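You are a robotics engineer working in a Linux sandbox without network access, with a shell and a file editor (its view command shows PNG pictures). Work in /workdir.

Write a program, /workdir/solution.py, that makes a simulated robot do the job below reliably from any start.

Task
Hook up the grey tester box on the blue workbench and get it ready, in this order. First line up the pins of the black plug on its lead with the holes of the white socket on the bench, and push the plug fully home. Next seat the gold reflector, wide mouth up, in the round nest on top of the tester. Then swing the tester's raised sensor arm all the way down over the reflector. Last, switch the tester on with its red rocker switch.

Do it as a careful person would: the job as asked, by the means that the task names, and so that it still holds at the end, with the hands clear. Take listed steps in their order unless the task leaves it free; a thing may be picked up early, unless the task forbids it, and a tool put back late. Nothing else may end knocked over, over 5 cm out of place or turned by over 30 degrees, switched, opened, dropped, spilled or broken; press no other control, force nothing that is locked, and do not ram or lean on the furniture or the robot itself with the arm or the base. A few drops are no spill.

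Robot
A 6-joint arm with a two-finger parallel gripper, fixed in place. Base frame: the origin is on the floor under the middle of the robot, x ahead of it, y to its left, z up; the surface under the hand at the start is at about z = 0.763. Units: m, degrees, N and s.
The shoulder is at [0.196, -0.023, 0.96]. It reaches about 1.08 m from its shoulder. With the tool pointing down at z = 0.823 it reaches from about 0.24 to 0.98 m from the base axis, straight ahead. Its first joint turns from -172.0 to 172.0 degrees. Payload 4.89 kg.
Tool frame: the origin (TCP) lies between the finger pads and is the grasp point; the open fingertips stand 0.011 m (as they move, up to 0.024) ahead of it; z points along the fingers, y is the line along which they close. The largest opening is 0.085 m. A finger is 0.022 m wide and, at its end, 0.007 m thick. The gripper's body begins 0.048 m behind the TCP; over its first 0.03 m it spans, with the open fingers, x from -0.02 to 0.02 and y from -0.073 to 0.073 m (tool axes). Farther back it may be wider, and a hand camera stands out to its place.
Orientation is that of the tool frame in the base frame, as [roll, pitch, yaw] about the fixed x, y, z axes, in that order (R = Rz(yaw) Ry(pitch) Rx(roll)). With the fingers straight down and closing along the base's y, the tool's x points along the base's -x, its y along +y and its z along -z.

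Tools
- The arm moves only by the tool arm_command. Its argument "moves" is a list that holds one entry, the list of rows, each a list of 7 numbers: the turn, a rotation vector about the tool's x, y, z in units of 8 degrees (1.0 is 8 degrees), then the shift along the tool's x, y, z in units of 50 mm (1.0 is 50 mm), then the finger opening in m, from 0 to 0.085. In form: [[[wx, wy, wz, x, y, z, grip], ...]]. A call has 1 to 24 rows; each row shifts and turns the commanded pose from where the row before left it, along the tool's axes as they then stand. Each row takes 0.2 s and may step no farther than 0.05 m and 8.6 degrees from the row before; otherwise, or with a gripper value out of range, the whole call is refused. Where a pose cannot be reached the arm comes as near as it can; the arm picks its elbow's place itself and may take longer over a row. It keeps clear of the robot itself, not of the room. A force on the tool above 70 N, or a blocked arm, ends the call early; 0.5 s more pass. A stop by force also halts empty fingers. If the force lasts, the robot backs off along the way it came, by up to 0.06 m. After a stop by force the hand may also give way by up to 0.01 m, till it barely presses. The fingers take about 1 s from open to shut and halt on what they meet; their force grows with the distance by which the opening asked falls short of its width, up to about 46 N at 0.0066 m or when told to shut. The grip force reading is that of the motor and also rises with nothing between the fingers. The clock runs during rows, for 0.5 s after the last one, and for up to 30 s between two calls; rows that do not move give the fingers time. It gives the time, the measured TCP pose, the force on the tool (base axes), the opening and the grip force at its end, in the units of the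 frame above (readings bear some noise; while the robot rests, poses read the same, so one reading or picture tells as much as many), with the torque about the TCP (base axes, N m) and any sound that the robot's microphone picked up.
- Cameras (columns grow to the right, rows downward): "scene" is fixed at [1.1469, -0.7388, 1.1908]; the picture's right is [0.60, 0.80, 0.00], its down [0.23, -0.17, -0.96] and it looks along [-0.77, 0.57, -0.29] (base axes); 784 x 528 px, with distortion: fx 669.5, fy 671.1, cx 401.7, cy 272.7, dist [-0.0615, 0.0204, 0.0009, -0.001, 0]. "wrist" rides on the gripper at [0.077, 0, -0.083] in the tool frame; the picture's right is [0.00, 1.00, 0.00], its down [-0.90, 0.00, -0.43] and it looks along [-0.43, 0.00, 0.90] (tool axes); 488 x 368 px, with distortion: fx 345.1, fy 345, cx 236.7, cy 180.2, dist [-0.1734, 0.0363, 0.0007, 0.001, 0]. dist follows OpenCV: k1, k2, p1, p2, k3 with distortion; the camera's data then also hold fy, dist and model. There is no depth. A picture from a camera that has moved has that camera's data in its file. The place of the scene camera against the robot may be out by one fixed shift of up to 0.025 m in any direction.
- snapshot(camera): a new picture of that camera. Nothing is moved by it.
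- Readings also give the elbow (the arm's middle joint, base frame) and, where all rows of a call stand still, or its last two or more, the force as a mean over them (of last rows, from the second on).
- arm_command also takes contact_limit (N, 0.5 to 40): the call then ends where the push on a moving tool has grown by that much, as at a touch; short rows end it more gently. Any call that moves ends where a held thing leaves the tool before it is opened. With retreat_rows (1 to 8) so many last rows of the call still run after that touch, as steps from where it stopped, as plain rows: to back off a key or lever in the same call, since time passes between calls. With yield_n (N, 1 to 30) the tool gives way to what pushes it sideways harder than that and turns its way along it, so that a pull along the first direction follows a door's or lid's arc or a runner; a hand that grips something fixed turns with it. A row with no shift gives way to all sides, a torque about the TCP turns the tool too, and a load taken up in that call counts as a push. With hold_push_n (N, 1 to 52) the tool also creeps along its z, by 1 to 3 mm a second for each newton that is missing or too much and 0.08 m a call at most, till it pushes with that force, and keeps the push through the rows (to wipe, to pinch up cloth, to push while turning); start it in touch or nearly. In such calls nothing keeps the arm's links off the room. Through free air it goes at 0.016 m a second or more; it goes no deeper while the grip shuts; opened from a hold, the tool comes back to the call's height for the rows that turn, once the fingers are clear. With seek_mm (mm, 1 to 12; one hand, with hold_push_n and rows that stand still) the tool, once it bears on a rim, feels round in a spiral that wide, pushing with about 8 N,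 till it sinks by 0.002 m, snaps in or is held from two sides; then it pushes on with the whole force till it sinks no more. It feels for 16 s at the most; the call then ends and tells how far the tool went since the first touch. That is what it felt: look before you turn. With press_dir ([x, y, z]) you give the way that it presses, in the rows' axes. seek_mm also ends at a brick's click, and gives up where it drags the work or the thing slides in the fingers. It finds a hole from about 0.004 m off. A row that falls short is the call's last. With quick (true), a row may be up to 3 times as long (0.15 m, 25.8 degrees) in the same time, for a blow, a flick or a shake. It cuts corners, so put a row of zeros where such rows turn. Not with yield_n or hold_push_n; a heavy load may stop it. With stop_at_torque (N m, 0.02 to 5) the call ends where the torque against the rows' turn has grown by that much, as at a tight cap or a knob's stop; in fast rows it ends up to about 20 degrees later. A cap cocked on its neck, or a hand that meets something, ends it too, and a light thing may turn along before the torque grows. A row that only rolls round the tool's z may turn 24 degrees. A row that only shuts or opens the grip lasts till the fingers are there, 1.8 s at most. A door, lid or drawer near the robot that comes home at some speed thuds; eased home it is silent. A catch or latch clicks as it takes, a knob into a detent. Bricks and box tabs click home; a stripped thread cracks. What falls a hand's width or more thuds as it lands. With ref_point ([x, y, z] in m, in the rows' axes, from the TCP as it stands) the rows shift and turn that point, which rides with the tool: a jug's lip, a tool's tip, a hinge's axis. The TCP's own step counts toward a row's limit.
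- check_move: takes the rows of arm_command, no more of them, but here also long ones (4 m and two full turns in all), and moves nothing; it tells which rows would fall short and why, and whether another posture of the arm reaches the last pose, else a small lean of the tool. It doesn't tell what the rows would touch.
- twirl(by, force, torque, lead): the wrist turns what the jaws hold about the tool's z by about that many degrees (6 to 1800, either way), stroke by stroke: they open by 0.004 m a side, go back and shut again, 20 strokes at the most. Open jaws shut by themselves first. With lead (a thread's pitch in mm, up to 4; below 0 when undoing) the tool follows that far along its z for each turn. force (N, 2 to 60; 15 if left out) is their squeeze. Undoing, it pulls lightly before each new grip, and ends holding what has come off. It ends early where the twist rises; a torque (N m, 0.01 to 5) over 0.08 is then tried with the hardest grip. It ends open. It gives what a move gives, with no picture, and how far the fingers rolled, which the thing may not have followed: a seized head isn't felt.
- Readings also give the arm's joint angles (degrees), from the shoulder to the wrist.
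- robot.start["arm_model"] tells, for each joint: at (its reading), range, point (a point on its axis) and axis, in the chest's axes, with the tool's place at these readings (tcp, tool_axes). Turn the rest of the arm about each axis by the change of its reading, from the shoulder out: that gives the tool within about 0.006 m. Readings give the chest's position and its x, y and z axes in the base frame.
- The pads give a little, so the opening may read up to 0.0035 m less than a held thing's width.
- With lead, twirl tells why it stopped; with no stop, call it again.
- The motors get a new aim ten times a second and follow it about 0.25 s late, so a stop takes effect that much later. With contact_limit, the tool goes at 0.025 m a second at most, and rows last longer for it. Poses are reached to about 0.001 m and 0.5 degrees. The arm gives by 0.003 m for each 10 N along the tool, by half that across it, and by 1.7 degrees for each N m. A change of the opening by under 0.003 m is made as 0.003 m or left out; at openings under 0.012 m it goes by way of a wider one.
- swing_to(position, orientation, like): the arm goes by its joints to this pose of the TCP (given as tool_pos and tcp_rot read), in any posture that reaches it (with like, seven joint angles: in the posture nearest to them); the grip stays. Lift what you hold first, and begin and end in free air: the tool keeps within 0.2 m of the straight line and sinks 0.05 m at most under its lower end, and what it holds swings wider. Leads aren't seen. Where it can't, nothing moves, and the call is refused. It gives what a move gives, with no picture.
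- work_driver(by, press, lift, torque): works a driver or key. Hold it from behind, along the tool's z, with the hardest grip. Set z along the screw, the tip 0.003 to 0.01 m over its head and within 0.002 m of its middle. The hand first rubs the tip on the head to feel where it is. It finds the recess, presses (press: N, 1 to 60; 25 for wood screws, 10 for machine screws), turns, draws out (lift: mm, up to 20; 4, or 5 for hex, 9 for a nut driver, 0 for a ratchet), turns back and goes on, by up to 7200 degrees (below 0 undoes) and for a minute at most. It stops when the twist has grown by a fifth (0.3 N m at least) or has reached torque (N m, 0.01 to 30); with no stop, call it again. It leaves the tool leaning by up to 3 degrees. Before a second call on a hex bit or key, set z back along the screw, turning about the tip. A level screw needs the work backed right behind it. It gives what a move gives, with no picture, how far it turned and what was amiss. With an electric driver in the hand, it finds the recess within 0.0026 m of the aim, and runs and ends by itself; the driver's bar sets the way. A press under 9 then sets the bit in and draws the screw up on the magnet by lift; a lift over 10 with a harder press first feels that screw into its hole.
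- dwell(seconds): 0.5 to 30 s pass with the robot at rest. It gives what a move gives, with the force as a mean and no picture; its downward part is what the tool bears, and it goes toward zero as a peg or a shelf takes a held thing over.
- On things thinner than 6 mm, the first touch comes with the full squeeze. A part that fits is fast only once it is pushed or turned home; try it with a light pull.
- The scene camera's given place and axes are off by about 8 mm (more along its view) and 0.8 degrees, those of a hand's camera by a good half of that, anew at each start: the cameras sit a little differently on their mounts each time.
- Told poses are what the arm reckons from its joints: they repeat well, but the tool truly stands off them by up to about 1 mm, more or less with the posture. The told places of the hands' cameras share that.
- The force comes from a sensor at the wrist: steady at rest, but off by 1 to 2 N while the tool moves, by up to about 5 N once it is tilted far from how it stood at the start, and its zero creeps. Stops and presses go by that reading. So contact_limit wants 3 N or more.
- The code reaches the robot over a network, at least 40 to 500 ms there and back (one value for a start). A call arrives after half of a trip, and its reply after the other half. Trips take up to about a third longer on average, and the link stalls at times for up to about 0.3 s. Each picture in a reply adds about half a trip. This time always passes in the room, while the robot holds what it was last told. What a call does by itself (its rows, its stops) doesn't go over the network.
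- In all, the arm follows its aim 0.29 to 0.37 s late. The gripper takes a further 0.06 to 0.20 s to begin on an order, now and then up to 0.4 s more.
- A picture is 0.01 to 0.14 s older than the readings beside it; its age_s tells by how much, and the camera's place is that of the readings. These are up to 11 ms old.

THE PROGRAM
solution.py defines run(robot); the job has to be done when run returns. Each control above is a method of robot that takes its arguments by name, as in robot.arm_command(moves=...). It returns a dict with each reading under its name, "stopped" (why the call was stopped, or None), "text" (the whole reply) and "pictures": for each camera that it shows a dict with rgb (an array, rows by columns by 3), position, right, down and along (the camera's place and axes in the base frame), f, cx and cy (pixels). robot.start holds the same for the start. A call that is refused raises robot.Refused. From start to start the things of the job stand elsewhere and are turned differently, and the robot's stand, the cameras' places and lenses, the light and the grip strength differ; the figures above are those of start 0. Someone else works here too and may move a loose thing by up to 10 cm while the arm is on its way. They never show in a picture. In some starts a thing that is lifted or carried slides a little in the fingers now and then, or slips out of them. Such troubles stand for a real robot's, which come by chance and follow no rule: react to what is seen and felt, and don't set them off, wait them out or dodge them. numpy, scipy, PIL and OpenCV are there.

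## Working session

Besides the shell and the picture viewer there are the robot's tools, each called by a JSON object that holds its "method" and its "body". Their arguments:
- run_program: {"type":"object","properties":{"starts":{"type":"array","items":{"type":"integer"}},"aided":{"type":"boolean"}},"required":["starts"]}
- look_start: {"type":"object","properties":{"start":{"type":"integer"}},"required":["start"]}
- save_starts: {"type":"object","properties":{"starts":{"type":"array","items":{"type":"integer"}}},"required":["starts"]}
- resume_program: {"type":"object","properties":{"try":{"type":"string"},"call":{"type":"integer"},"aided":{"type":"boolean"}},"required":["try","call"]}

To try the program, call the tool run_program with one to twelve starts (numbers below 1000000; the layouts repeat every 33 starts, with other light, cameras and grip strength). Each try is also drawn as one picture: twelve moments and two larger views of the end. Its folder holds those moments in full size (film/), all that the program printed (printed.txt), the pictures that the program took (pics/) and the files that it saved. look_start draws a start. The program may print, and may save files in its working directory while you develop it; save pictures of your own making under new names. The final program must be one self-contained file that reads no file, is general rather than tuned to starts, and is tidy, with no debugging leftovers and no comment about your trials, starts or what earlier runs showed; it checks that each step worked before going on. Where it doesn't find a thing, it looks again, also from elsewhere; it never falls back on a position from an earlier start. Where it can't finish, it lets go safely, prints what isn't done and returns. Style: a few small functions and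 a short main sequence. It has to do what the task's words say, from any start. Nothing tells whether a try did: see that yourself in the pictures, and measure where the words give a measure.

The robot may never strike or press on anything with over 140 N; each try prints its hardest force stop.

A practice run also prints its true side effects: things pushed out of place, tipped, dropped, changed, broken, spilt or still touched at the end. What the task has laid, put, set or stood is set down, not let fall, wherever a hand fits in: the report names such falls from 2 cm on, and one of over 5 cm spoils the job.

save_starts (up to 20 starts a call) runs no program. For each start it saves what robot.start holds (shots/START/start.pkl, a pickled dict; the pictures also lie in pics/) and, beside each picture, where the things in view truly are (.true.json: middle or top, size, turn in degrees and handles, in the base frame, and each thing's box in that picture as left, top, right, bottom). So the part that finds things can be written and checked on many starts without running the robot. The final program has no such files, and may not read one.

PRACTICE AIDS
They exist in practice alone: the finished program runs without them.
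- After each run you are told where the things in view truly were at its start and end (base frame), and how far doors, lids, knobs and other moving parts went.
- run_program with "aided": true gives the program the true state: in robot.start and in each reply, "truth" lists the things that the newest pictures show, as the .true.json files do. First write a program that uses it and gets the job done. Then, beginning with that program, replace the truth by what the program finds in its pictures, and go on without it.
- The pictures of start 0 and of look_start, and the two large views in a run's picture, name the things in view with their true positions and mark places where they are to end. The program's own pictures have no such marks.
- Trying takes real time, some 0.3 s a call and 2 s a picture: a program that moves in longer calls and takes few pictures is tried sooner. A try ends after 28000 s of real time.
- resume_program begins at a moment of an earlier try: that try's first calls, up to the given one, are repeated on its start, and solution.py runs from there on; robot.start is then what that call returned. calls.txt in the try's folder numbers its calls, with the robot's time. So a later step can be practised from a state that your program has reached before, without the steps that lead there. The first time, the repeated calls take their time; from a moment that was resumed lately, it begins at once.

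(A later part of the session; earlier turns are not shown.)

{"method": "run_program", "body": {"starts": [49,50,51,52,74,70]}}

```text
start 49: the program ran to its end; ended at 278 s after 147 calls; force stops 0; side effects: none; picture: runs/016_start49/film.png
truly, at the start (base frame, m): tester plug middle [0.717, -0.121, 0.791], turned -82.0 degrees; socket middle [0.868, -0.015, 0.797], turned 51.0 degrees; gold reflector middle [0.419, -0.12, 0.79], turned 130.0 degrees; tester nest top [0.634, -0.398, 0.811], turned 51.0 degrees; sensor arm middle [0.583, -0.268, 0.919], turned to 120.0 degrees (shut 0.0, open 120.0); power switch middle [0.727, -0.377, 0.817], turned to -12.0 degrees (shut -12.0, open 12.0); frosted lens middle [0.47, -0.462, 0.772], turned 51.0 degrees
truly, at the end (base frame, m): tester plug middle [0.868, -0.015, 0.814], turned 51.0 degrees; socket middle [0.868, -0.015, 0.797], turned 51.0 degrees; gold reflector middle [0.635, -0.399, 0.835], turned 44.0 degrees; tester nest top [0.634, -0.398, 0.811], turned 51.0 degrees; sensor arm middle [0.636, -0.377, 0.919], turned to -0.0 degrees (shut 0.0, open 120.0); power switch middle [0.729, -0.378, 0.817], turned to 12.0 degrees (shut -12.0, open 12.0); test button middle [0.754, -0.345, 0.816], slid to -0.0 (shut 0.0, open 0.003); ink pad middle [0.835, -0.445, 0.774], turned 51.0 degrees; tester lead middle [0.746, -0.125, 0.797]; count button middle [0.937, -0.313, 0.806], slid to -0.0 (shut 0.0, open 0.003); frosted lens middle [0.535, -0.52, 0.772], turned 51.0 degrees; reset button middle [0.96, -0.285, 0.806], slid to -0.0 (shut 0.0, open 0.003); rubber stamp middle [0.952, -0.411, 0.805], turned 51.0 degrees; black lens tray middle [0.502, -0.49, 0.775], turned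 48.0 degrees; frosted lens middle [0.47, -0.462, 0.772], turned 51.0 degrees; reflector middle [0.393, -0.571, 0.794], turned -137.0 degrees
truly, parts that move: sensor arm turns from 0 (shut) to 120 (open) degrees: 120 at the start, -0 to 120 on the way, -0 at the end; power switch turns from -12 (shut) to 12 (open) degrees: -12 at the start, -12 to 12 on the way, 12 at the end; test button slides from 0 (shut) to 3 (open) mm: -0 at the start, -0 to -0 on the way, -0 at the end; count button slides from 0 (shut) to 3 (open) mm: -0 at the start, -0 to -0 on the way, -0 at the end; reset button slides from 0 (shut) to 3 (open) mm: -0 at the start, -0 to -0 on the way, -0 at the end; bench scale tare button slides from 0 (shut) to 2 (open) mm: -0 at the start, -0 to -0 on the way, -0 at the end

start 50: the program ran to its end; ended at 335 s after 185 calls; force stops 0; side effects: none; picture: runs/016_start50/film.png
truly, at the start (base frame, m): tester plug middle [0.747, -0.173, 0.776], turned 68.0 degrees; socket middle [0.866, -0.066, 0.782], turned 49.0 degrees; gold reflector middle [0.535, -0.18, 0.775], turned 42.0 degrees; tester nest top [0.619, -0.441, 0.796], turned 49.0 degrees; sensor arm middle [0.573, -0.309, 0.904], turned to 120.0 degrees (shut 0.0, open 120.0); power switch middle [0.713, -0.424, 0.802], turned to -12.0 degrees (shut -12.0, open 12.0); reflector middle [0.371, -0.605, 0.779], turned -139.0 degrees; frosted lens middle [0.452, -0.499, 0.757], turned 49.0 degrees; black lens tray middle [0.483, -0.529, 0.76], turned 46.0 degrees
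truly, at the end (base frame, m): tester plug middle [0.866, -0.066, 0.799], turned 49.0 degrees; socket middle [0.866, -0.066, 0.782], turned 49.0 degrees; gold reflector middle [0.66, -0.162, 0.775], turned 56.0 degrees; tester nest top [0.619, -0.441, 0.796], turned 49.0 degrees; sensor arm middle [0.573, -0.309, 0.904], turned to 120.0 degrees (shut 0.0, open 120.0); power switch middle [0.713, -0.424, 0.802], turned to -12.0 degrees (shut -12.0, open 12.0); tester lead middle [0.747, -0.175, 0.773]; test button middle [0.741, -0.392, 0.801], slid to -0.0 (shut 0.0, open 0.003); count button middle [0.925, -0.367, 0.791], slid to -0.0 (shut 0.0, open 0.003); reset button middle [0.949, -0.34, 0.791], slid to -0.0 (shut 0.0, open 0.003); bench scale middle [1.039, -0.217, 0.76], turned 45.0 degrees; ink pad middle [0.818, -0.495, 0.759], turned 49.0 degrees; job card middle [1.019, -0.027, 0.751], turned 137.0 degrees; rubber stamp middle [0.936, -0.465, 0.79], turned 49.0 degrees; black lens tray middle [0.483, -0.529, 0.76], turned 46.0 degrees
truly, parts that move: sensor arm turns from 0 (shut) to 120 (open) degrees: 120 at the start, 120 to 120 on the way, 120 at the end; power switch turns from -12 (shut) to 12 (open) degrees: -12 at the start, -12 to -12 on the way, -12 at the end; test button slides from 0 (shut) to 3 (open) mm: -0 at the start, -0 to -0 on the way, -0 at the end; count button slides from 0 (shut) to 3 (open) mm: -0 at the start, -0 to -0 on the way, -0 at the end; reset button slides from 0 (shut) to 3 (open) mm: -0 at the start, -0 to -0 on the way, -0 at the end; bench scale tare button slides from 0 (shut) to 2 (open) mm: -0 at the start, -0 to -0 on the way, -0 at the end

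start 51: the program ran to its end; ended at 265 s after 146 calls; force stops 0; side effects: none; picture: runs/016_start51/film.png
truly, at the start (base frame, m): tester plug middle [0.548, -0.269, 0.792], turned 167.0 degrees; socket middle [0.794, -0.172, 0.799], turned 41.0 degrees; gold reflector middle [0.222, -0.31, 0.791], turned -164.0 degrees; tester nest top [0.497, -0.51, 0.813], turned 41.0 degrees; sensor arm middle [0.47, -0.373, 0.921], turned to 120.0 degrees (shut 0.0, open 120.0); power switch middle [0.593, -0.505, 0.818], turned to -12.0 degrees (shut -12.0, open 12.0); frosted lens middle [0.324, -0.544, 0.773], turned 41.0 degrees; tester lead middle [0.546, -0.323, 0.779]; black lens tray middle [0.351, -0.577, 0.777], turned 38.0 degrees; test button middle [0.625, -0.478, 0.817], slid to -0.0 (shut 0.0, open 0.003); frosted lens middle [0.379, -0.613, 0.773], turned 41.0 degrees; reflector middle [0.229, -0.638, 0.795], turned -147.0 degrees
truly, at the end (base frame, m): tester plug middle [0.794, -0.172, 0.816], turned 41.0 degrees; socket middle [0.794, -0.172, 0.799], turned 41.0 degrees; gold reflector middle [0.497, -0.509, 0.836], turned -174.0 degrees; tester nest top [0.497, -0.51, 0.813], turned 41.0 degrees; sensor arm middle [0.503, -0.489, 0.921], turned to -0.0 degrees (shut 0.0, open 120.0); power switch middle [0.594, -0.506, 0.818], turned to 12.0 degrees (shut -12.0, open 12.0); test button middle [0.625, -0.478, 0.817], slid to -0.0 (shut 0.0, open 0.003); ink pad middle [0.687, -0.59, 0.776], turned 41.0 degrees; tester lead middle [0.664, -0.264, 0.788]; count button middle [0.811, -0.478, 0.807], slid to -0.0 (shut 0.0, open 0.003); reset button middle [0.838, -0.455, 0.807], slid to -0.0 (shut 0.0, open 0.003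); rubber stamp middle [0.808, -0.577, 0.807], turned 41.0 degrees; black lens tray middle [0.351, -0.577, 0.777], turned 38.0 degrees; bench scale middle [0.945, -0.346, 0.777], turned 37.0 degrees
truly, parts that move: sensor arm turns from 0 (shut) to 120 (open) degrees: 120 at the start, -0 to 120 on the way, -0 at the end; power switch turns from -12 (shut) to 12 (open) degrees: -12 at the start, -12 to 12 on the way, 12 at the end; test button slides from 0 (shut) to 3 (open) mm: -0 at the start, -0 to -0 on the way, -0 at the end; count button slides from 0 (shut) to 3 (open) mm: -0 at the start, -0 to -0 on the way, -0 at the end; reset button slides from 0 (shut) to 3 (open) mm: -0 at the start, -0 to -0 on the way, -0 at the end; bench scale tare button slides from 0 (shut) to 2 (open) mm: -0 at the start, -0 to -0 on the way, -0 at the end

start 52: the program ran to its end; ended at 281 s after 148 calls; force stops 0; side effects: none; picture: runs/016_start52/film.png
truly, at the start (base frame, m): tester plug middle [0.674, -0.172, 0.792], turned -45.0 degrees; socket middle [0.838, -0.132, 0.798], turned 43.0 degrees; gold reflector middle [0.306, -0.36, 0.791], turned 140.0 degrees; tester nest top [0.55, -0.477, 0.812], turned 43.0 degrees; sensor arm middle [0.519, -0.341, 0.92], turned to 120.0 degrees (shut 0.0, open 120.0); power switch middle [0.645, -0.47, 0.818], turned to -12.0 degrees (shut -12.0, open 12.0); tester lead middle [0.603, -0.23, 0.781]; test button middle [0.677, -0.442, 0.817], slid to -0.0 (shut 0.0, open 0.003)
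truly, at the end (base frame, m): tester plug middle [0.838, -0.132, 0.815], turned 42.0 degrees; socket middle [0.838, -0.132, 0.798], turned 43.0 degrees; gold reflector middle [0.551, -0.478, 0.836], turned 114.0 degrees; tester nest top [0.55, -0.477, 0.812], turned 43.0 degrees; sensor arm middle [0.555, -0.456, 0.92], turned to -0.0 degrees (shut 0.0, open 120.0); power switch middle [0.646, -0.471, 0.818], turned to 12.0 degrees (shut -12.0, open 12.0); test button middle [0.677, -0.442, 0.817], slid to -0.0 (shut 0.0, open 0.003); ink pad middle [0.742, -0.553, 0.775], turned 43.0 degrees; tester lead middle [0.701, -0.224, 0.795]; count button middle [0.863, -0.437, 0.807], slid to -0.0 (shut 0.0, open 0.003); frosted lens middle [0.434, -0.583, 0.773], turned 43.0 degrees; reset button middle [0.889, -0.413, 0.807], slid to -0.0 (shut 0.0, open 0.003); rubber stamp middle [0.863, -0.536, 0.806], turned 43.0 degrees; black lens tray middle [0.405, -0.549, 0.776], turned 40.0 degrees; frosted lens middle [0.378, -0.515, 0.773], turned 43.0 degrees; bagged clear lens middle [0.53, -0.765, 0.782], turned 128.0 degrees
truly, parts that move: sensor arm turns from 0 (shut) to 120 (open) degrees: 120 at the start, -0 to 120 on the way, -0 at the end; power switch turns from -12 (shut) to 12 (open) degrees: -12 at the start, -12 to 12 on the way, 12 at the end; test button slides from 0 (shut) to 3 (open) mm: -0 at the start, -0 to -0 on the way, -0 at the end; count button slides from 0 (shut) to 3 (open) mm: -0 at the start, -0 to -0 on the way, -0 at the end; reset button slides from 0 (shut) to 3 (open) mm: -0 at the start, -0 to -0 on the way, -0 at the end; bench scale tare button slides from 0 (shut) to 2 (open) mm: -0 at the start, -0 to -0 on the way, -0 at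 the end

start 74: the program ran to its end; ended at 279 s after 150 calls; force stops 0; side effects: none; picture: runs/016_start74/film.png
truly, at the start (base frame, m): tester plug middle [0.945, -0.129, 0.79], turned -25.0 degrees; socket middle [0.848, -0.092, 0.797], turned 45.0 degrees; gold reflector middle [0.387, -0.117, 0.79], turned -164.0 degrees; tester nest top [0.575, -0.448, 0.811], turned 45.0 degrees; sensor arm middle [0.538, -0.314, 0.919], turned to 120.0 degrees (shut 0.0, open 120.0); power switch middle [0.67, -0.437, 0.817], turned to -12.0 degrees (shut -12.0, open 12.0)
truly, at the end (base frame, m): tester plug middle [0.848, -0.092, 0.814], turned 45.0 degrees; socket middle [0.848, -0.092, 0.797], turned 45.0 degrees; gold reflector middle [0.576, -0.449, 0.835], turned -81.0 degrees; tester nest top [0.575, -0.448, 0.811], turned 45.0 degrees; sensor arm middle [0.579, -0.427, 0.919], turned to -0.0 degrees (shut 0.0, open 120.0); power switch middle [0.671, -0.439, 0.817], turned to 12.0 degrees (shut -12.0, open 12.0); test button middle [0.7, -0.408, 0.816], slid to -0.0 (shut 0.0, open 0.003); ink pad middle [0.77, -0.516, 0.774], turned 45.0 degrees; tester lead middle [0.779, -0.232, 0.795]; count button middle [0.885, -0.396, 0.806], slid to -0.0 (shut 0.0, open 0.003); frosted lens middle [0.463, -0.56, 0.772], turned 46.0 degrees; reset button middle [0.911, -0.37, 0.806], slid to -0.0 (shut 0.0, open 0.003); rubber stamp middle [0.89, -0.495, 0.805], turned 45.0 degrees; black lens tray middle [0.433, -0.527, 0.775], turned 43.0 degrees; frosted lens middle [0.403, -0.495, 0.772], turned 46.0 degrees; bagged clear lens middle [0.567, -0.737, 0.781], turned 130.0 degrees
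truly, parts that move: sensor arm turns from 0 (shut) to 120 (open) degrees: 120 at the start, -0 to 120 on the way, -0 at the end; power switch turns from -12 (shut) to 12 (open) degrees: -12 at the start, -12 to 12 on the way, 12 at the end; test button slides from 0 (shut) to 3 (open) mm: -0 at the start, -0 to -0 on the way, -0 at the end; count button slides from 0 (shut) to 3 (open) mm: -0 at the start, -0 to -0 on the way, -0 at the end; reset button slides from 0 (shut) to 3 (open) mm: -0 at the start, -0 to -0 on the way, -0 at the end; bench scale tare button slides from 0 (shut) to 2 (open) mm: -0 at the start, -0 to -0 on the way, -0 at the end

start 70: the program ran to its end; ended at 342 s after 157 calls; force stops 0; side effects: none; picture: runs/016_start70/film.png
truly, at the start (base frame, m): tester plug middle [0.815, -0.321, 0.781], turned -115.0 degrees; socket middle [0.862, -0.082, 0.789], turned 51.0 degrees; gold reflector middle [0.458, -0.131, 0.781], turned 38.0 degrees; tester nest top [0.627, -0.464, 0.803], turned 51.0 degrees; sensor arm middle [0.577, -0.334, 0.91], turned to 120.0 degrees (shut 0.0, open 120.0); power switch middle [0.72, -0.444, 0.808], turned to -12.0 degrees (shut -12.0, open 12.0); tester lead middle [0.763, -0.244, 0.771]; test button middle [0.747, -0.412, 0.807], slid to -0.0 (shut 0.0, open 0.003); frosted lens middle [0.462, -0.527, 0.763], turned 51.0 degrees
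truly, at the end (base frame, m): tester plug middle [0.862, -0.082, 0.805], turned 51.0 degrees; socket middle [0.862, -0.082, 0.789], turned 51.0 degrees; gold reflector middle [0.627, -0.465, 0.826], turned 155.0 degrees; tester nest top [0.627, -0.464, 0.803], turned 51.0 degrees; sensor arm middle [0.628, -0.443, 0.91], turned to -0.0 degrees (shut 0.0, open 120.0); power switch middle [0.721, -0.444, 0.808], turned to 12.0 degrees (shut -12.0, open 12.0); test button middle [0.747, -0.412, 0.807], slid to -0.0 (shut 0.0, open 0.003); ink pad middle [0.827, -0.512, 0.766], turned 51.0 degrees; tester lead middle [0.742, -0.192, 0.78]; count button middle [0.93, -0.38, 0.797], slid to -0.0 (shut 0.0, open 0.003); reset button middle [0.953, -0.353, 0.797], slid to -0.0 (shut 0.0, open 0.003); rubber stamp middle [0.944, -0.478, 0.796], turned 51.0 degrees; bench scale middle [1.04, -0.227, 0.766], turned 47.0 degrees
truly, parts that move: sensor arm turns from 0 (shut) to 120 (open) degrees: 120 at the start, -0 to 120 on the way, -0 at the end; power switch turns from -12 (shut) to 12 (open) degrees: -12 at the start, -12 to 12 on the way, 12 at the end; test button slides from 0 (shut) to 3 (open) mm: -0 at the start, -0 to -0 on the way, -0 at the end; count button slides from 0 (shut) to 3 (open) mm: -0 at the start, -0 to -0 on the way, -0 at the end; reset button slides from 0 (shut) to 3 (open) mm: -0 at the start, -0 to -0 on the way, -0 at the end; bench scale tare button slides from 0 (shut) to 2 (open) mm: -0 at the start, -0 to -0 on the way, -0 at the end
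```

```bash
cd /workdir; wc -l dev/main.py; sed -n 1,560p dev/main.py
```

```text
1080 dev/main.py
"""Get the beam tester ready: plug it in, seat the gold reflector, swing the sensor arm, switch on.

Lengths are metres and angles degrees. A pose is (place, axes) in the base frame.
The wrist camera's mount is calibrated on the tester's marks and the socket's holes; the plug,
the reflector and the sensor head are found by fitting their outlines to the pictures.
"""
import itertools

import cv2
import numpy as np
from scipy import ndimage
from scipy.linalg import block_diag
from scipy.optimize import least_squares, minimize
from scipy.spatial.transform import Rotation

UP = np.array([0.0, 0.0, 1.0])
SHOULDER = np.array([0.06, 0.0, 0.96])
BENCH_ABOUT = 0.763
OPEN = 0.085
TRIES = 6

# The tester, in its own axes: origin in the middle of the nest, x from the switch to the button.
TESTER_MARKS = np.array([[0.075, -0.0594, 0.0057], [0.117, -0.060, 0.0041], [0.0, 0.0, 0.0]])
TESTER_HEIGHT = 0.045
TESTER_BOX = (-0.048, -0.090, -TESTER_HEIGHT), (0.140, 0.070, 0.0)
NEST_BOX = (-0.032, -0.032, 0.0), (0.032, 0.032, 0.013)
LEAD_OUTLET = np.array([0.140, 0.045, -0.025])
ROCKER_ON_END = np.array([0.075, -0.071, 0.0115])
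DISPLAY_BOX = (0.072, -0.022, 0.002), (0.120, -0.006, 0.002)
POST = np.array([0.075, 0.0518, 0.0])
HEAD_TOP, KNOB_TOP = 0.116, 0.137

# The socket: origin between the holes, x through them.
SOCKET_HOLES = np.array([[0.0095, 0.0, 0.0], [-0.0095, 0.0, 0.0]])
SOCKET_BOX = (-0.048, -0.048, -0.042), (0.048, 0.048, 0.0)
CONDUIT_BOX = (0.048, -0.01, -0.042), (0.2, 0.01, -0.02)

# The plug: origin in the middle of its body, pins along -z, lead along -x.
PLUG_HALF = np.array([0.0168, 0.0178, 0.015])
PIN_LENGTH = 0.019
PIN_TIPS = np.array([0.0, 0.0, -PLUG_HALF[2] - PIN_LENGTH])

# The reflector: origin in the middle of its mouth, z out of the mouth.
REFLECTOR_FOOT = np.array([0.0, 0.0, -0.047])


class Unfinished(Exception):
    """A step of the job cannot be done."""


# ---------------------------------------------------------------- geometry

def unit(v):
    return v / np.linalg.norm(v, axis=-1, keepdims=True)


def rotation(vector):
    return Rotation.from_rotvec(vector).as_matrix()


def turn_of(axes):
    return Rotation.from_matrix(axes).as_rotvec()


def yawed(angle):
    return rotation(UP * np.radians(angle))


def heading(v):
    return np.degrees(np.arctan2(v[1], v[0]))


def wrapped(angle):
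    return (angle + 180) % 360 - 180


def tilt(axes):
    return np.degrees(np.arccos(np.clip(axes[2, 2], -1, 1)))


def righted(axes, share=1.0):
    """These axes, turned by that share of the shortest way that makes their z upright."""
    return rotation(unit(np.cross(axes[:, 2], UP) + 1e-12) * np.radians(tilt(axes)) * share) @ axes


def facing(angle, lean=0.0):
    """The tool's axes with the fingers down, leant about their closing line, camera at this heading."""
    return yawed(angle) @ np.diag([1.0, -1.0, -1.0]) @ rotation([0, np.radians(lean), 0])


def placed(pose, points):
    return pose[0] + np.asarray(points) @ pose[1].T


def local(pose, points):
    return (points - pose[0]) @ pose[1]


def shifted(pose, shift):
    return pose[0] + shift, pose[1]


def carried(held, start, goal):
    """The pose that `held` has after riding along from `start` to `goal`."""
    return placed(goal, local(start, held[0])), goal[1] @ start[1].T @ held[1]


def backed(pose, distance):
    return shifted(pose, -distance * pose[1][:, 2])


def circle(radius, z=0.0, count=36):
    t = np.linspace(0, 2 * np.pi, count, endpoint=False)
    return np.column_stack([radius * np.cos(t), radius * np.sin(t), np.full(count, z)])


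def box_points(box, step=1.0):
    spans = [np.linspace(a, b, 2 + int(abs(b - a) / step)) for a, b in zip(*box)]
    return np.array(list(itertools.product(*spans)))


def box_distance(box, points):
    beyond = np.maximum(np.array(box[0]) - points, points - np.array(box[1]))
    return np.linalg.norm(np.maximum(beyond, 0), axis=-1) + np.minimum(beyond.max(-1), 0)


def level_grid(middle, half, step):
    span = np.arange(-round(half / step), round(half / step) + 1) * step
    return middle + np.stack(np.meshgrid(span, span, [0.0], indexing="ij"), -1)[:, :, 0]


MOUTH = circle(0.0367, -0.0008, 60)
FOOT_HOLE = circle(0.0125, REFLECTOR_FOOT[2])

# A shape is the hull of equal balls: (their centres, their radius).
PLUG = box_points((0.005 - PLUG_HALF, PLUG_HALF - 0.005)), 0.005
BOWL = np.vstack([MOUTH, circle(0.029, -0.018), circle(0.0205, -0.036), circle(0.0145, -0.047)]), 0.0008
HEAD = np.vstack([circle(0.016, 0.094), circle(0.016, HEAD_TOP - 0.002)]), 0.002


# ---------------------------------------------------------------- the arm

def bearing(place):
    """The angle of the arm's first joint when the tool is at this place."""
    out = (place - SHOULDER)[:2]
    return heading(out) - np.degrees(np.arcsin(0.127 / max(np.linalg.norm(out), 0.2)))


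def wrist_angle(pose):
    return wrapped(heading(pose[1][:, 0]) - bearing(pose[0]) - 180)


def overreach(pose):
    return max(np.linalg.norm(backed(pose, 0.242)[0] - SHOULDER) - 0.9, 0)


def in_reach(pose):
    """The pose, drawn back toward the shoulder if it lies too far out."""
    return shifted(pose, -1.1 * overreach(pose) * unit((pose[0] - SHOULDER) * [1, 1, 0]))


def strain(pose):
    """A cost for poses at the end of the wrist's range or the arm's reach."""
    return 3 * max(abs(wrist_angle(pose)) - 155, 0) + 4000 * max(overreach(pose) - 0.01, 0)


def spin_between(start, goal):
    """The turn about the vertical from start to goal that stays in the wrist's range."""
    return wrist_angle(goal) - wrist_angle(start) + wrapped(bearing(goal[0]) - bearing(start[0]))


def path(stops, step):
    """Poses along straight legs through the stops, at most `step` and 8 degrees apart."""
    poses = []
    for start, goal in zip(stops, stops[1:]):
        shift, spin = goal[0] - start[0], spin_between(start, goal)
        lean = turn_of((yawed(spin) @ start[1]).T @ goal[1])
        turn = abs(spin) + np.degrees(np.linalg.norm(lean))
        count = int(np.ceil(max(np.linalg.norm(shift) / step, turn / 8, 1)))
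        for t in np.arange(1, count + 1) / count:
            poses.append((start[0] + shift * t, yawed(spin * t) @ start[1] @ rotation(lean * t)))
    return poses


def tip_reach(opening):
    """How far the fingertips stand ahead of the grasp point."""
    return 0.011 + 0.013 * (1 - (opening / OPEN) ** 2.5)


def finger_boxes(opening):
    y, z = opening / 2, tip_reach(opening)
    one = [((-0.011, y, z - 0.04), (0.011, y + 0.008, z)),
           ((-0.011, y, z - 0.04), (0.011, y + 0.018, z - 0.012)),
           ((-0.02, y, -0.05), (0.02, y + 0.032, z - 0.036))]
    return [np.array(box) * [1, side, 1] for box in one for side in (1, -1)]


def hand_points(opening):
    """Points all over the fingers, the gripper's body and the camera, in the tool's axes."""
    body = [((-0.02, -0.073, -0.08), (0.02, 0.073, -0.048)),
            ((-0.06, -0.04, -0.16), (0.04, 0.04, -0.07)),
            ((0.04, -0.02, -0.115), (0.105, 0.02, -0.062))]
    return np.vstack([box_points(box, 0.015) for box in finger_boxes(opening) + body])


class Hand:
    """The robot, moved by poses. `mount` is the calibration of its wrist camera."""

    def __init__(self, robot):
        self.robot, self.reading, self.opening = robot, robot.start, OPEN
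        self.mount = np.zeros(6)
        eye = View(robot.start["pictures"]["wrist"], self.mount).pose
        self.eye, self.sight = local(self.pose, eye[0]), eye[1][:, 2] @ self.pose[1]

    @property
    def pose(self):
        axes = Rotation.from_euler("xyz", self.reading["tcp_rot"], degrees=True).as_matrix()
        return np.array(self.reading["tool_pos"]), axes

    @property
    def width(self):
        return self.reading["grip_width"]

    @property
    def lost(self):
        """Whether the last move ended because a held thing left the fingers."""
        return "left the tool" in (self.reading["stopped"] or "")

    def rows(self, poses):
        return [[*np.degrees(turn_of(a[1].T @ b[1])) / 8, *local(a, b[0]) / 0.05]
                for a, b in zip([self.pose] + poses, poses)]

    def gripped(self, rows):
        return [[float(x) for x in row] + [self.opening] for row in rows]

    def send(self, rows, **options):
        """Run the rows; tell whether they ran to their end."""
        for first in range(0, len(rows), 24):
            self.reading = self.robot.arm_command(moves=[self.gripped(rows[first:first + 24])], **options)
            if self.reading["stopped"] or "out of reach" in self.reading["text"]:
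                return False
        return True

    def reaches(self, stops):
        poses = path([self.pose, *stops], 0.05)
        rows = self.rows(poses[::-(len(poses) // 24 + 1)][::-1])
        return "fall short" not in self.robot.check_move(moves=[self.gripped(rows)])["text"]

    def cheapest(self, options):
        """Of (cost, stops) pairs, the cheapest stops that the arm can pass through."""
        ranked = [stops for _, stops in sorted(options, key=lambda option: option[0])]
        best = next(filter(self.reaches, ranked[:30]), ranked[0])
        print("choice", [r is best for r in ranked].index(True), [round(c, 1) for c, r in options if r is best], round(180 - tilt(best[-1][1])), round(wrist_angle(best[-1])))
        return best

    def move(self, *stops, step=0.035, **options):
        return self.send(self.rows(path([self.pose, *stops], step)) + [[0] * 6], **options)

    def rise(self, height):
        return self.move(shifted(self.pose, UP * height), step=0.02)

    def feel(self, shift, force):
        """Shift slowly; tell whether something stopped the tool with that force."""
        return not self.move(shifted(self.pose, shift), step=0.004, contact_limit=force)

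    def push(self, force, **options):
        """Press straight down with this force."""
        self.send([[0] * 6] * 10, hold_push_n=force, press_dir=(-UP @ self.pose[1]).tolist(), **options)

    def grip(self, opening):
        self.opening = opening
        self.send([[0] * 6])

    def let_go(self, opening):
        self.grip(opening)
        self.move(backed(self.pose, 0.06), step=0.015)

    def viewpoint(self, target, distance, side, lean=0.0):
        """The pose from which the camera, at heading `side`, looks at the target."""
        axes = facing(side, lean)
        return target - axes @ (self.eye + self.sight * distance), axes

    def view(self):
        view = View(self.robot.snapshot(camera="wrist")["pictures"]["wrist"], self.mount)
        view.hide([placed(self.pose, box_points(box)) for box in finger_boxes(self.width)])
        return view


# ---------------------------------------------------------------- pictures

class View:
    """A picture and its camera. Colours are relative to the bench's; hidden pixels are NaN."""

    def __init__(self, picture, mount):
        rgb = picture["rgb"].astype(np.float32) + 8
        self.rgb = rgb / self.bench_colour(rgb)
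        axes = np.column_stack([picture[k] for k in ("right", "down", "along")])
        self.told = np.array(picture["position"]), Rotation.from_matrix(axes).as_matrix()
        self.focal = np.array([picture["f"], picture.get("fy", picture["f"])])
        self.centre = np.array([picture["cx"], picture["cy"]])
        self.dist = np.array(picture.get("dist", np.zeros(5)), float)
        self.mount = mount

    @staticmethod
    def bench_colour(rgb):
        pixels = rgb[::4, ::4].reshape(-1, 3)
        pixels = pixels[pixels[:, 1] > 0.6 * np.percentile(pixels[:, 1], 60)]
        blue = pixels[:, 1:].sum(1) / pixels[:, 0]
        return np.median(pixels[blue > 0.94 * np.percentile(blue, 80)], 0)

    @property
    def pose(self):
        return placed(self.told, self.mount[3:]), self.told[1] @ rotation(self.mount[:3])

    def project(self, points):
        q = local(self.pose, points)
        x, y = np.moveaxis(np.clip(q[..., :2] / np.maximum(q[..., 2:], 1e-3), -1.5, 1.5), -1, 0)
        k1, k2, p1, p2, k3 = self.dist
        r2 = x * x + y * y
        radial = 1 + r2 * (k1 + r2 * (k2 + r2 * k3))
        u = x * radial + 2 * p1 * x * y + p2 * (r2 + 2 * x * x)
        v = y * radial + 2 * p2 * x * y + p1 * (r2 + 2 * y * y)
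        return np.stack([u, v], -1) * self.focal + self.centre

    def at(self, points):
        """The colours shown at a table of points."""
        pixels = self.project(points).astype(np.float32)
        return cv2.remap(self.rgb, pixels, None, cv2.INTER_LINEAR, borderValue=(np.nan,) * 3)

    def cover(self, solids):
        """The pixels that these convex solids cover."""
        mask = np.zeros(self.rgb.shape[:2], np.uint8)
        for corners in solids:
            cv2.fillConvexPoly(mask, cv2.convexHull(np.int32(np.round(self.project(corners)))), 1)
        return cv2.dilate(mask, np.ones((3, 3))) > 0

    def hide(self, solids):
        self.rgb[self.cover(solids)] = np.nan


def blurred(image, sigma):
    seen = np.isfinite(image).astype(np.float32)
    total = cv2.GaussianBlur(np.nan_to_num(image), (0, 0), sigma)
    return np.where(seen > 0, total / (cv2.GaussianBlur(seen, (0, 0), sigma) + 1e-6), np.nan)


def disc(radius):
    return cv2.getStructuringElement(cv2.MORPH_ELLIPSE, (2 * int(radius) + 1,) * 2)


def peaks(score, spacing, least):
    """Cells where the score peaks, the highest first."""
    score = np.nan_to_num(score)
    tops = np.argwhere((score == ndimage.maximum_filter(score, int(spacing))) & (score > least))
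    return sorted(map(tuple, tops), key=lambda cell: -score[cell])[:30]


def spots(score, grid, radius, least, within=True):
    """Middles of the spots of about this radius that stand out in a score over a level grid."""
    size = radius / (grid[1, 0, 0] - grid[0, 0, 0])
    contrast = (blurred(score, size / 2) - blurred(score, size * 2)) * within
    found, reach = [], round(2 * size)
    for i, j in peaks(contrast, 3 * size, least):
        window = np.s_[max(i - reach, 0):i + reach + 1, max(j - reach, 0):j + reach + 1]
        patch = cv2.GaussianBlur(score[window], (0, 0), size / 6)
        if np.isfinite(patch).all():
            patch -= np.median(np.r_[patch[0], patch[-1], patch[:, 0], patch[:, -1]])
            weight = np.clip(patch / max(np.percentile(patch, 95), 1e-6) - 0.3, 1e-9, 0.3)
            found.append(np.tensordot(weight, grid[window], 2) / weight.sum())
    return found


def blobs(mask, grid, radius):
    """Middles of the free-standing blobs of about this radius in a mask over a level grid."""
    size = radius / (grid[1, 0, 0] - grid[0, 0, 0])
    solid = cv2.morphologyEx(np.float32(mask), cv2.MORPH_CLOSE, disc(0.15 * size))
    solid = cv2.morphologyEx(solid, cv2.MORPH_OPEN, disc(0.4 * size))
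    score = cv2.GaussianBlur(solid, (0, 0), 0.6 * size) - cv2.GaussianBlur(solid, (0, 0), 1.5 * size)
    return [grid[cell] for cell in peaks(score, 3 * size, 0.3)]


def tester_marks(view, grid):
    """The red, the green and the yellow spots in view."""
    r, g, b = np.moveaxis(np.log(view.at(grid)), -1, 0)
    return (spots(r - g, grid, 0.010, 0.15), spots(2 * g - r - b, grid, 0.008, 0.2),
            spots(r - b, grid, 0.006, 0.1))


def tester_in(view, grid):
    """The tester's pose, if its switch, button and lamp show in their pattern."""
    for found in map(np.array, itertools.product(*tester_marks(view, grid))):
        axes = yawed(heading(found[1] - found[2]) - heading(TESTER_MARKS[1]))
        pose = np.mean(found - TESTER_MARKS @ axes.T, 0), axes
        if np.abs(local(pose, found) - TESTER_MARKS)[:, :2].max() < 0.007:
            top = view.at(placed(pose, [np.linspace([-0.03, -0.04, 0], [0.05, -0.04, 0], 20)]))
            if np.mean(top[..., 0] > 1.1) > 0.6:
                return pose
    return None


def holes_in(view, grid):
    """Two dark holes at the pins' distance in the middle of a plain white plate, if in view."""
    red = view.at(grid)[..., 0]
    step = grid[1, 0, 0] - grid[0, 0, 0]
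    white = cv2.morphologyEx(np.uint8(red > 1.2), cv2.MORPH_CLOSE, disc(0.006 / step))
    dark = spots(-np.log(red), grid, 0.003, 0.06, cv2.erode(white, disc(0.018 / step)))
    for pair in map(np.array, itertools.combinations(dark, 2)):
        plate = view.at(pair.mean(0) + np.array([circle(r) for r in (0.019, 0.032)]))[..., 0]
        spaced = abs(np.linalg.norm(pair[0] - pair[1]) - 0.019) < 0.0025
        if spaced and np.mean(plate > max(1.15, 0.7 * np.median(plate))) > 0.97:
            return pair
    return None


# ---------------------------------------------------------------- outlines

def not_plug(rgb):
    """Low on black and dark grey things, high on the bench and on light ones."""
    return np.maximum((rgb[..., 1] + rgb[..., 2]) / 2 - 0.24 * rgb[..., 0], 0.01)


def yellow(rgb):
    """From -1 on blue and grey things to 1 on gold, whatever the gold mirrors."""
    return np.nan_to_num(np.clip(10 * np.log(rgb[..., 1] / rgb[..., 2]) - 3, -1, 1))


def not_gold(rgb):
    """Low where a line of colours is warmer, lighter or darker than its plain outer end."""
    outer = rgb[:, -3:].mean(1, keepdims=True)
    r, _, b = np.moveaxis(np.log(rgb / outer), -1, 0)
    return -np.clip(np.maximum(r - b, 1.5 * np.abs(r)), 0, 0.55) / 2 * (outer[..., 0] < 2.2 * outer[..., 2])


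def outline(view, shape, pose, count=72):
    """Points along the shape's outline as the camera sees it, and their outward normals."""
    balls, radius = placed(pose, shape[0]) - pose[0], shape[1]
    eye = view.pose[0] - pose[0]
    sight = unit(eye)
    across = unit(np.cross(sight, view.pose[1][:, 0]))
    sides = circle(1.0, count=240) @ np.array([across, np.cross(sight, across), sight])
    spread = (sides @ balls.T + radius) / ((eye - balls) @ sight)
    normals = unit(sides + spread.max(1)[:, None] * sight)
    rim = np.hstack([balls[spread.argmax(1)] + normals * radius, normals])
    rim = np.vstack([rim, rim[:1]])
    along = np.r_[0, np.cumsum(np.linalg.norm(np.diff(rim[:, :3], axis=0), axis=1))]
    even = np.linspace(0, along[-1], count, endpoint=False)
    rim = np.column_stack([np.interp(even, along, column) for column in rim.T])
    return pose[0] + rim[:, :3], unit(rim[:, 3:])


def edge_gaps(view, shade, points, normals, reach):
    """Per point: pixels to the edge along its normal, the edge's weight (NaN if hidden), pixel size."""
    pixel = np.linalg.norm(points.mean(0) - view.pose[0]) / view.focal[0]
    steps = np.arange(-2 * reach - 2, 2 * reach + 3) / 2
    profile = shade(view.at(points[:, None] + normals[:, None] * steps[:, None] * pixel))
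    profile = (profile[:, :-2] + profile[:, 1:-1] + profile[:, 2:]) / 3
    slope, steps = np.nan_to_num(profile[:, 2:] - profile[:, :-2]), steps[2:-2]
    best = np.clip((slope * np.exp(-0.5 * (steps / reach) ** 2)).argmax(1), 1, len(steps) - 2)
    before, top, after = (slope[np.arange(len(best)), best + k] for k in (-1, 0, 1))
    fine = np.clip(0.5 * (after - before) / np.maximum(2 * top - before - after, 1e-6), -1, 1)
    weight = np.where(np.isnan(profile).any(1), np.nan, np.clip(top / 0.05, 0, 1))
    return steps[best] + fine / 2, weight, pixel


def fit(views, shape, shade, guess, slack=(0.02,) * 3 + (60,) * 3, reaches=(6, 5, 4, 3, 3, 2, 2)):
    """The pose near `guess` whose outline lies on the pictures' edges, and the share that does.

    `slack` is how far it may shift along and turn about the guess's axes.
    A seventh unknown takes up the blur that swells or shrinks a whole outline.
    """
    scale = np.kron(np.eye(2), guess[1].T) / np.r_[slack[:3], np.radians(slack[3:])][:, None]
    prior, pose = block_diag(scale.T @ scale, 4.0), guess
    for reach in reaches:
        rows, gaps, weights = [], [], []
        for view in views:
            points, normals = outline(view, shape, pose)
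            gap, weight, pixel = edge_gaps(view, shade, points, normals, reach)
            moved = np.hstack([normals, np.cross(points - pose[0], normals)]) / pixel
            rows.append(np.column_stack([moved, np.ones(len(gap))]))
            gaps.append(gap)
            weights.append(weight)
        rows, gaps, weights = np.vstack(rows), np.concatenate(gaps), np.concatenate(weights)
        strayed = np.r_[pose[0] - guess[0], turn_of(pose[1] @ guess[1].T), 0.0]
        step = np.zeros(7)
        for _ in range(4):
            w = np.nan_to_num(weights) / (1 + ((gaps - rows @ step) / (0.25 * reach)) ** 2)
            step = np.linalg.solve(rows.T @ (rows * w[:, None]) + prior, rows.T @ (w * gaps) - prior @ strayed)
        pose = pose[0] + step[:3], rotation(step[3:6]) @ pose[1]
    hits = weights * np.exp(-0.5 * ((gaps - rows @ step) / (0.25 * reach)) ** 2)
    return pose, np.nansum(hits) / max(np.isfinite(hits).sum(), len(hits) / 3)


def best_fit(views, shape, shade, guesses, **options):
    return max((fit(views, shape, shade, guess, **options) for guess in guesses), key=lambda f: f[1])


def crossing(views, points):
    """The point nearest to the lines of sight, one from each view through its point."""
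    across = [np.eye(3) - np.outer(d, d) for d in (unit(p - v.pose[0]) for v, p in zip(views, points))]
    return np.linalg.solve(sum(across), sum(a @ p for a, p in zip(across, points)))


# ---------------------------------------------------------------- the bench

class Bench:
    """The fixed things, as far as they are found, and the hand's ways among them."""

    def __init__(self, hand):
        self.hand = hand
        self.tester = self.socket = None
        self.arm_angle = None
        self.sightings = []

    @property
    def top(self):
        return BENCH_ABOUT if self.tester is None else self.tester[0][2] - TESTER_HEIGHT

    @property
    def safe_height(self):
        return self.top + TESTER_HEIGHT + KNOB_TOP + 0.045

    def head(self, angle):
        """The pose under the sensor head, x away from the post; at angle 0 it is over the nest."""
        out = yawed(-angle) @ -POST
        return placed(self.tester, POST + out), self.tester[1] @ yawed(heading(out))

    def at_knob(self, angle):
        """The hand's pose with the sensor arm's knob between the fingers."""
        place, axes = self.head(angle)
        return place + UP * (HEAD_TOP + 0.004 + tip_reach(0.02)), axes @ facing(0)

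    def solids(self):
        """The fixed things as (pose, box) pairs."""
        found = [] if self.socket is None else [(self.socket, SOCKET_BOX), (self.socket, CONDUIT_BOX)]
        if self.tester is not None:
            post = POST + [-0.011, -0.011, 0.0], POST + [0.011, 0.011, HEAD_TOP]
            found += [(self.tester, box) for box in (TESTER_BOX, NEST_BOX, post)]
        if self.arm_angle is not None:
            found += [(self.head(self.arm_angle), box) for box in (
                ((-0.09, -0.008, 0.095), (0.0, 0.008, HEAD_TOP)),
                ((-0.018, -0.018, 0.09), (0.018, 0.018, HEAD_TOP)),
                ((-0.008, -0.008, HEAD_TOP), (0.008, 0.008, KNOB_TOP)))]
        return found

    def room(self, poses, opening):
        """The least distance of the hand, in any of these poses, from the fixed things."""
        points = hand_points(opening)
        points = np.vstack([placed(pose, points) for pose in poses])
        return min([points[:, 2].min() - self.top]
                   + [box_distance(box, local(pose, points)).min() for pose, box in self.solids()])

    def go(self, goal):
        """Take the empty hand to the goal, over the top of things unless the straight way is free."""
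        hand, stops = self.hand, [goal]
        far = np.linalg.norm((goal[0] - hand.pose[0])[:2]) > 0.15
        if far or self.room(path([hand.pose, goal], 0.02), hand.width) < 0.025:
            stops = [in_reach(shifted(pose, UP * max(self.safe_height - pose[0][2], 0)))
                     for pose in (hand.pose, goal)] + [goal]
        if not hand.move(*stops):
            hand.rise(0.03)
```

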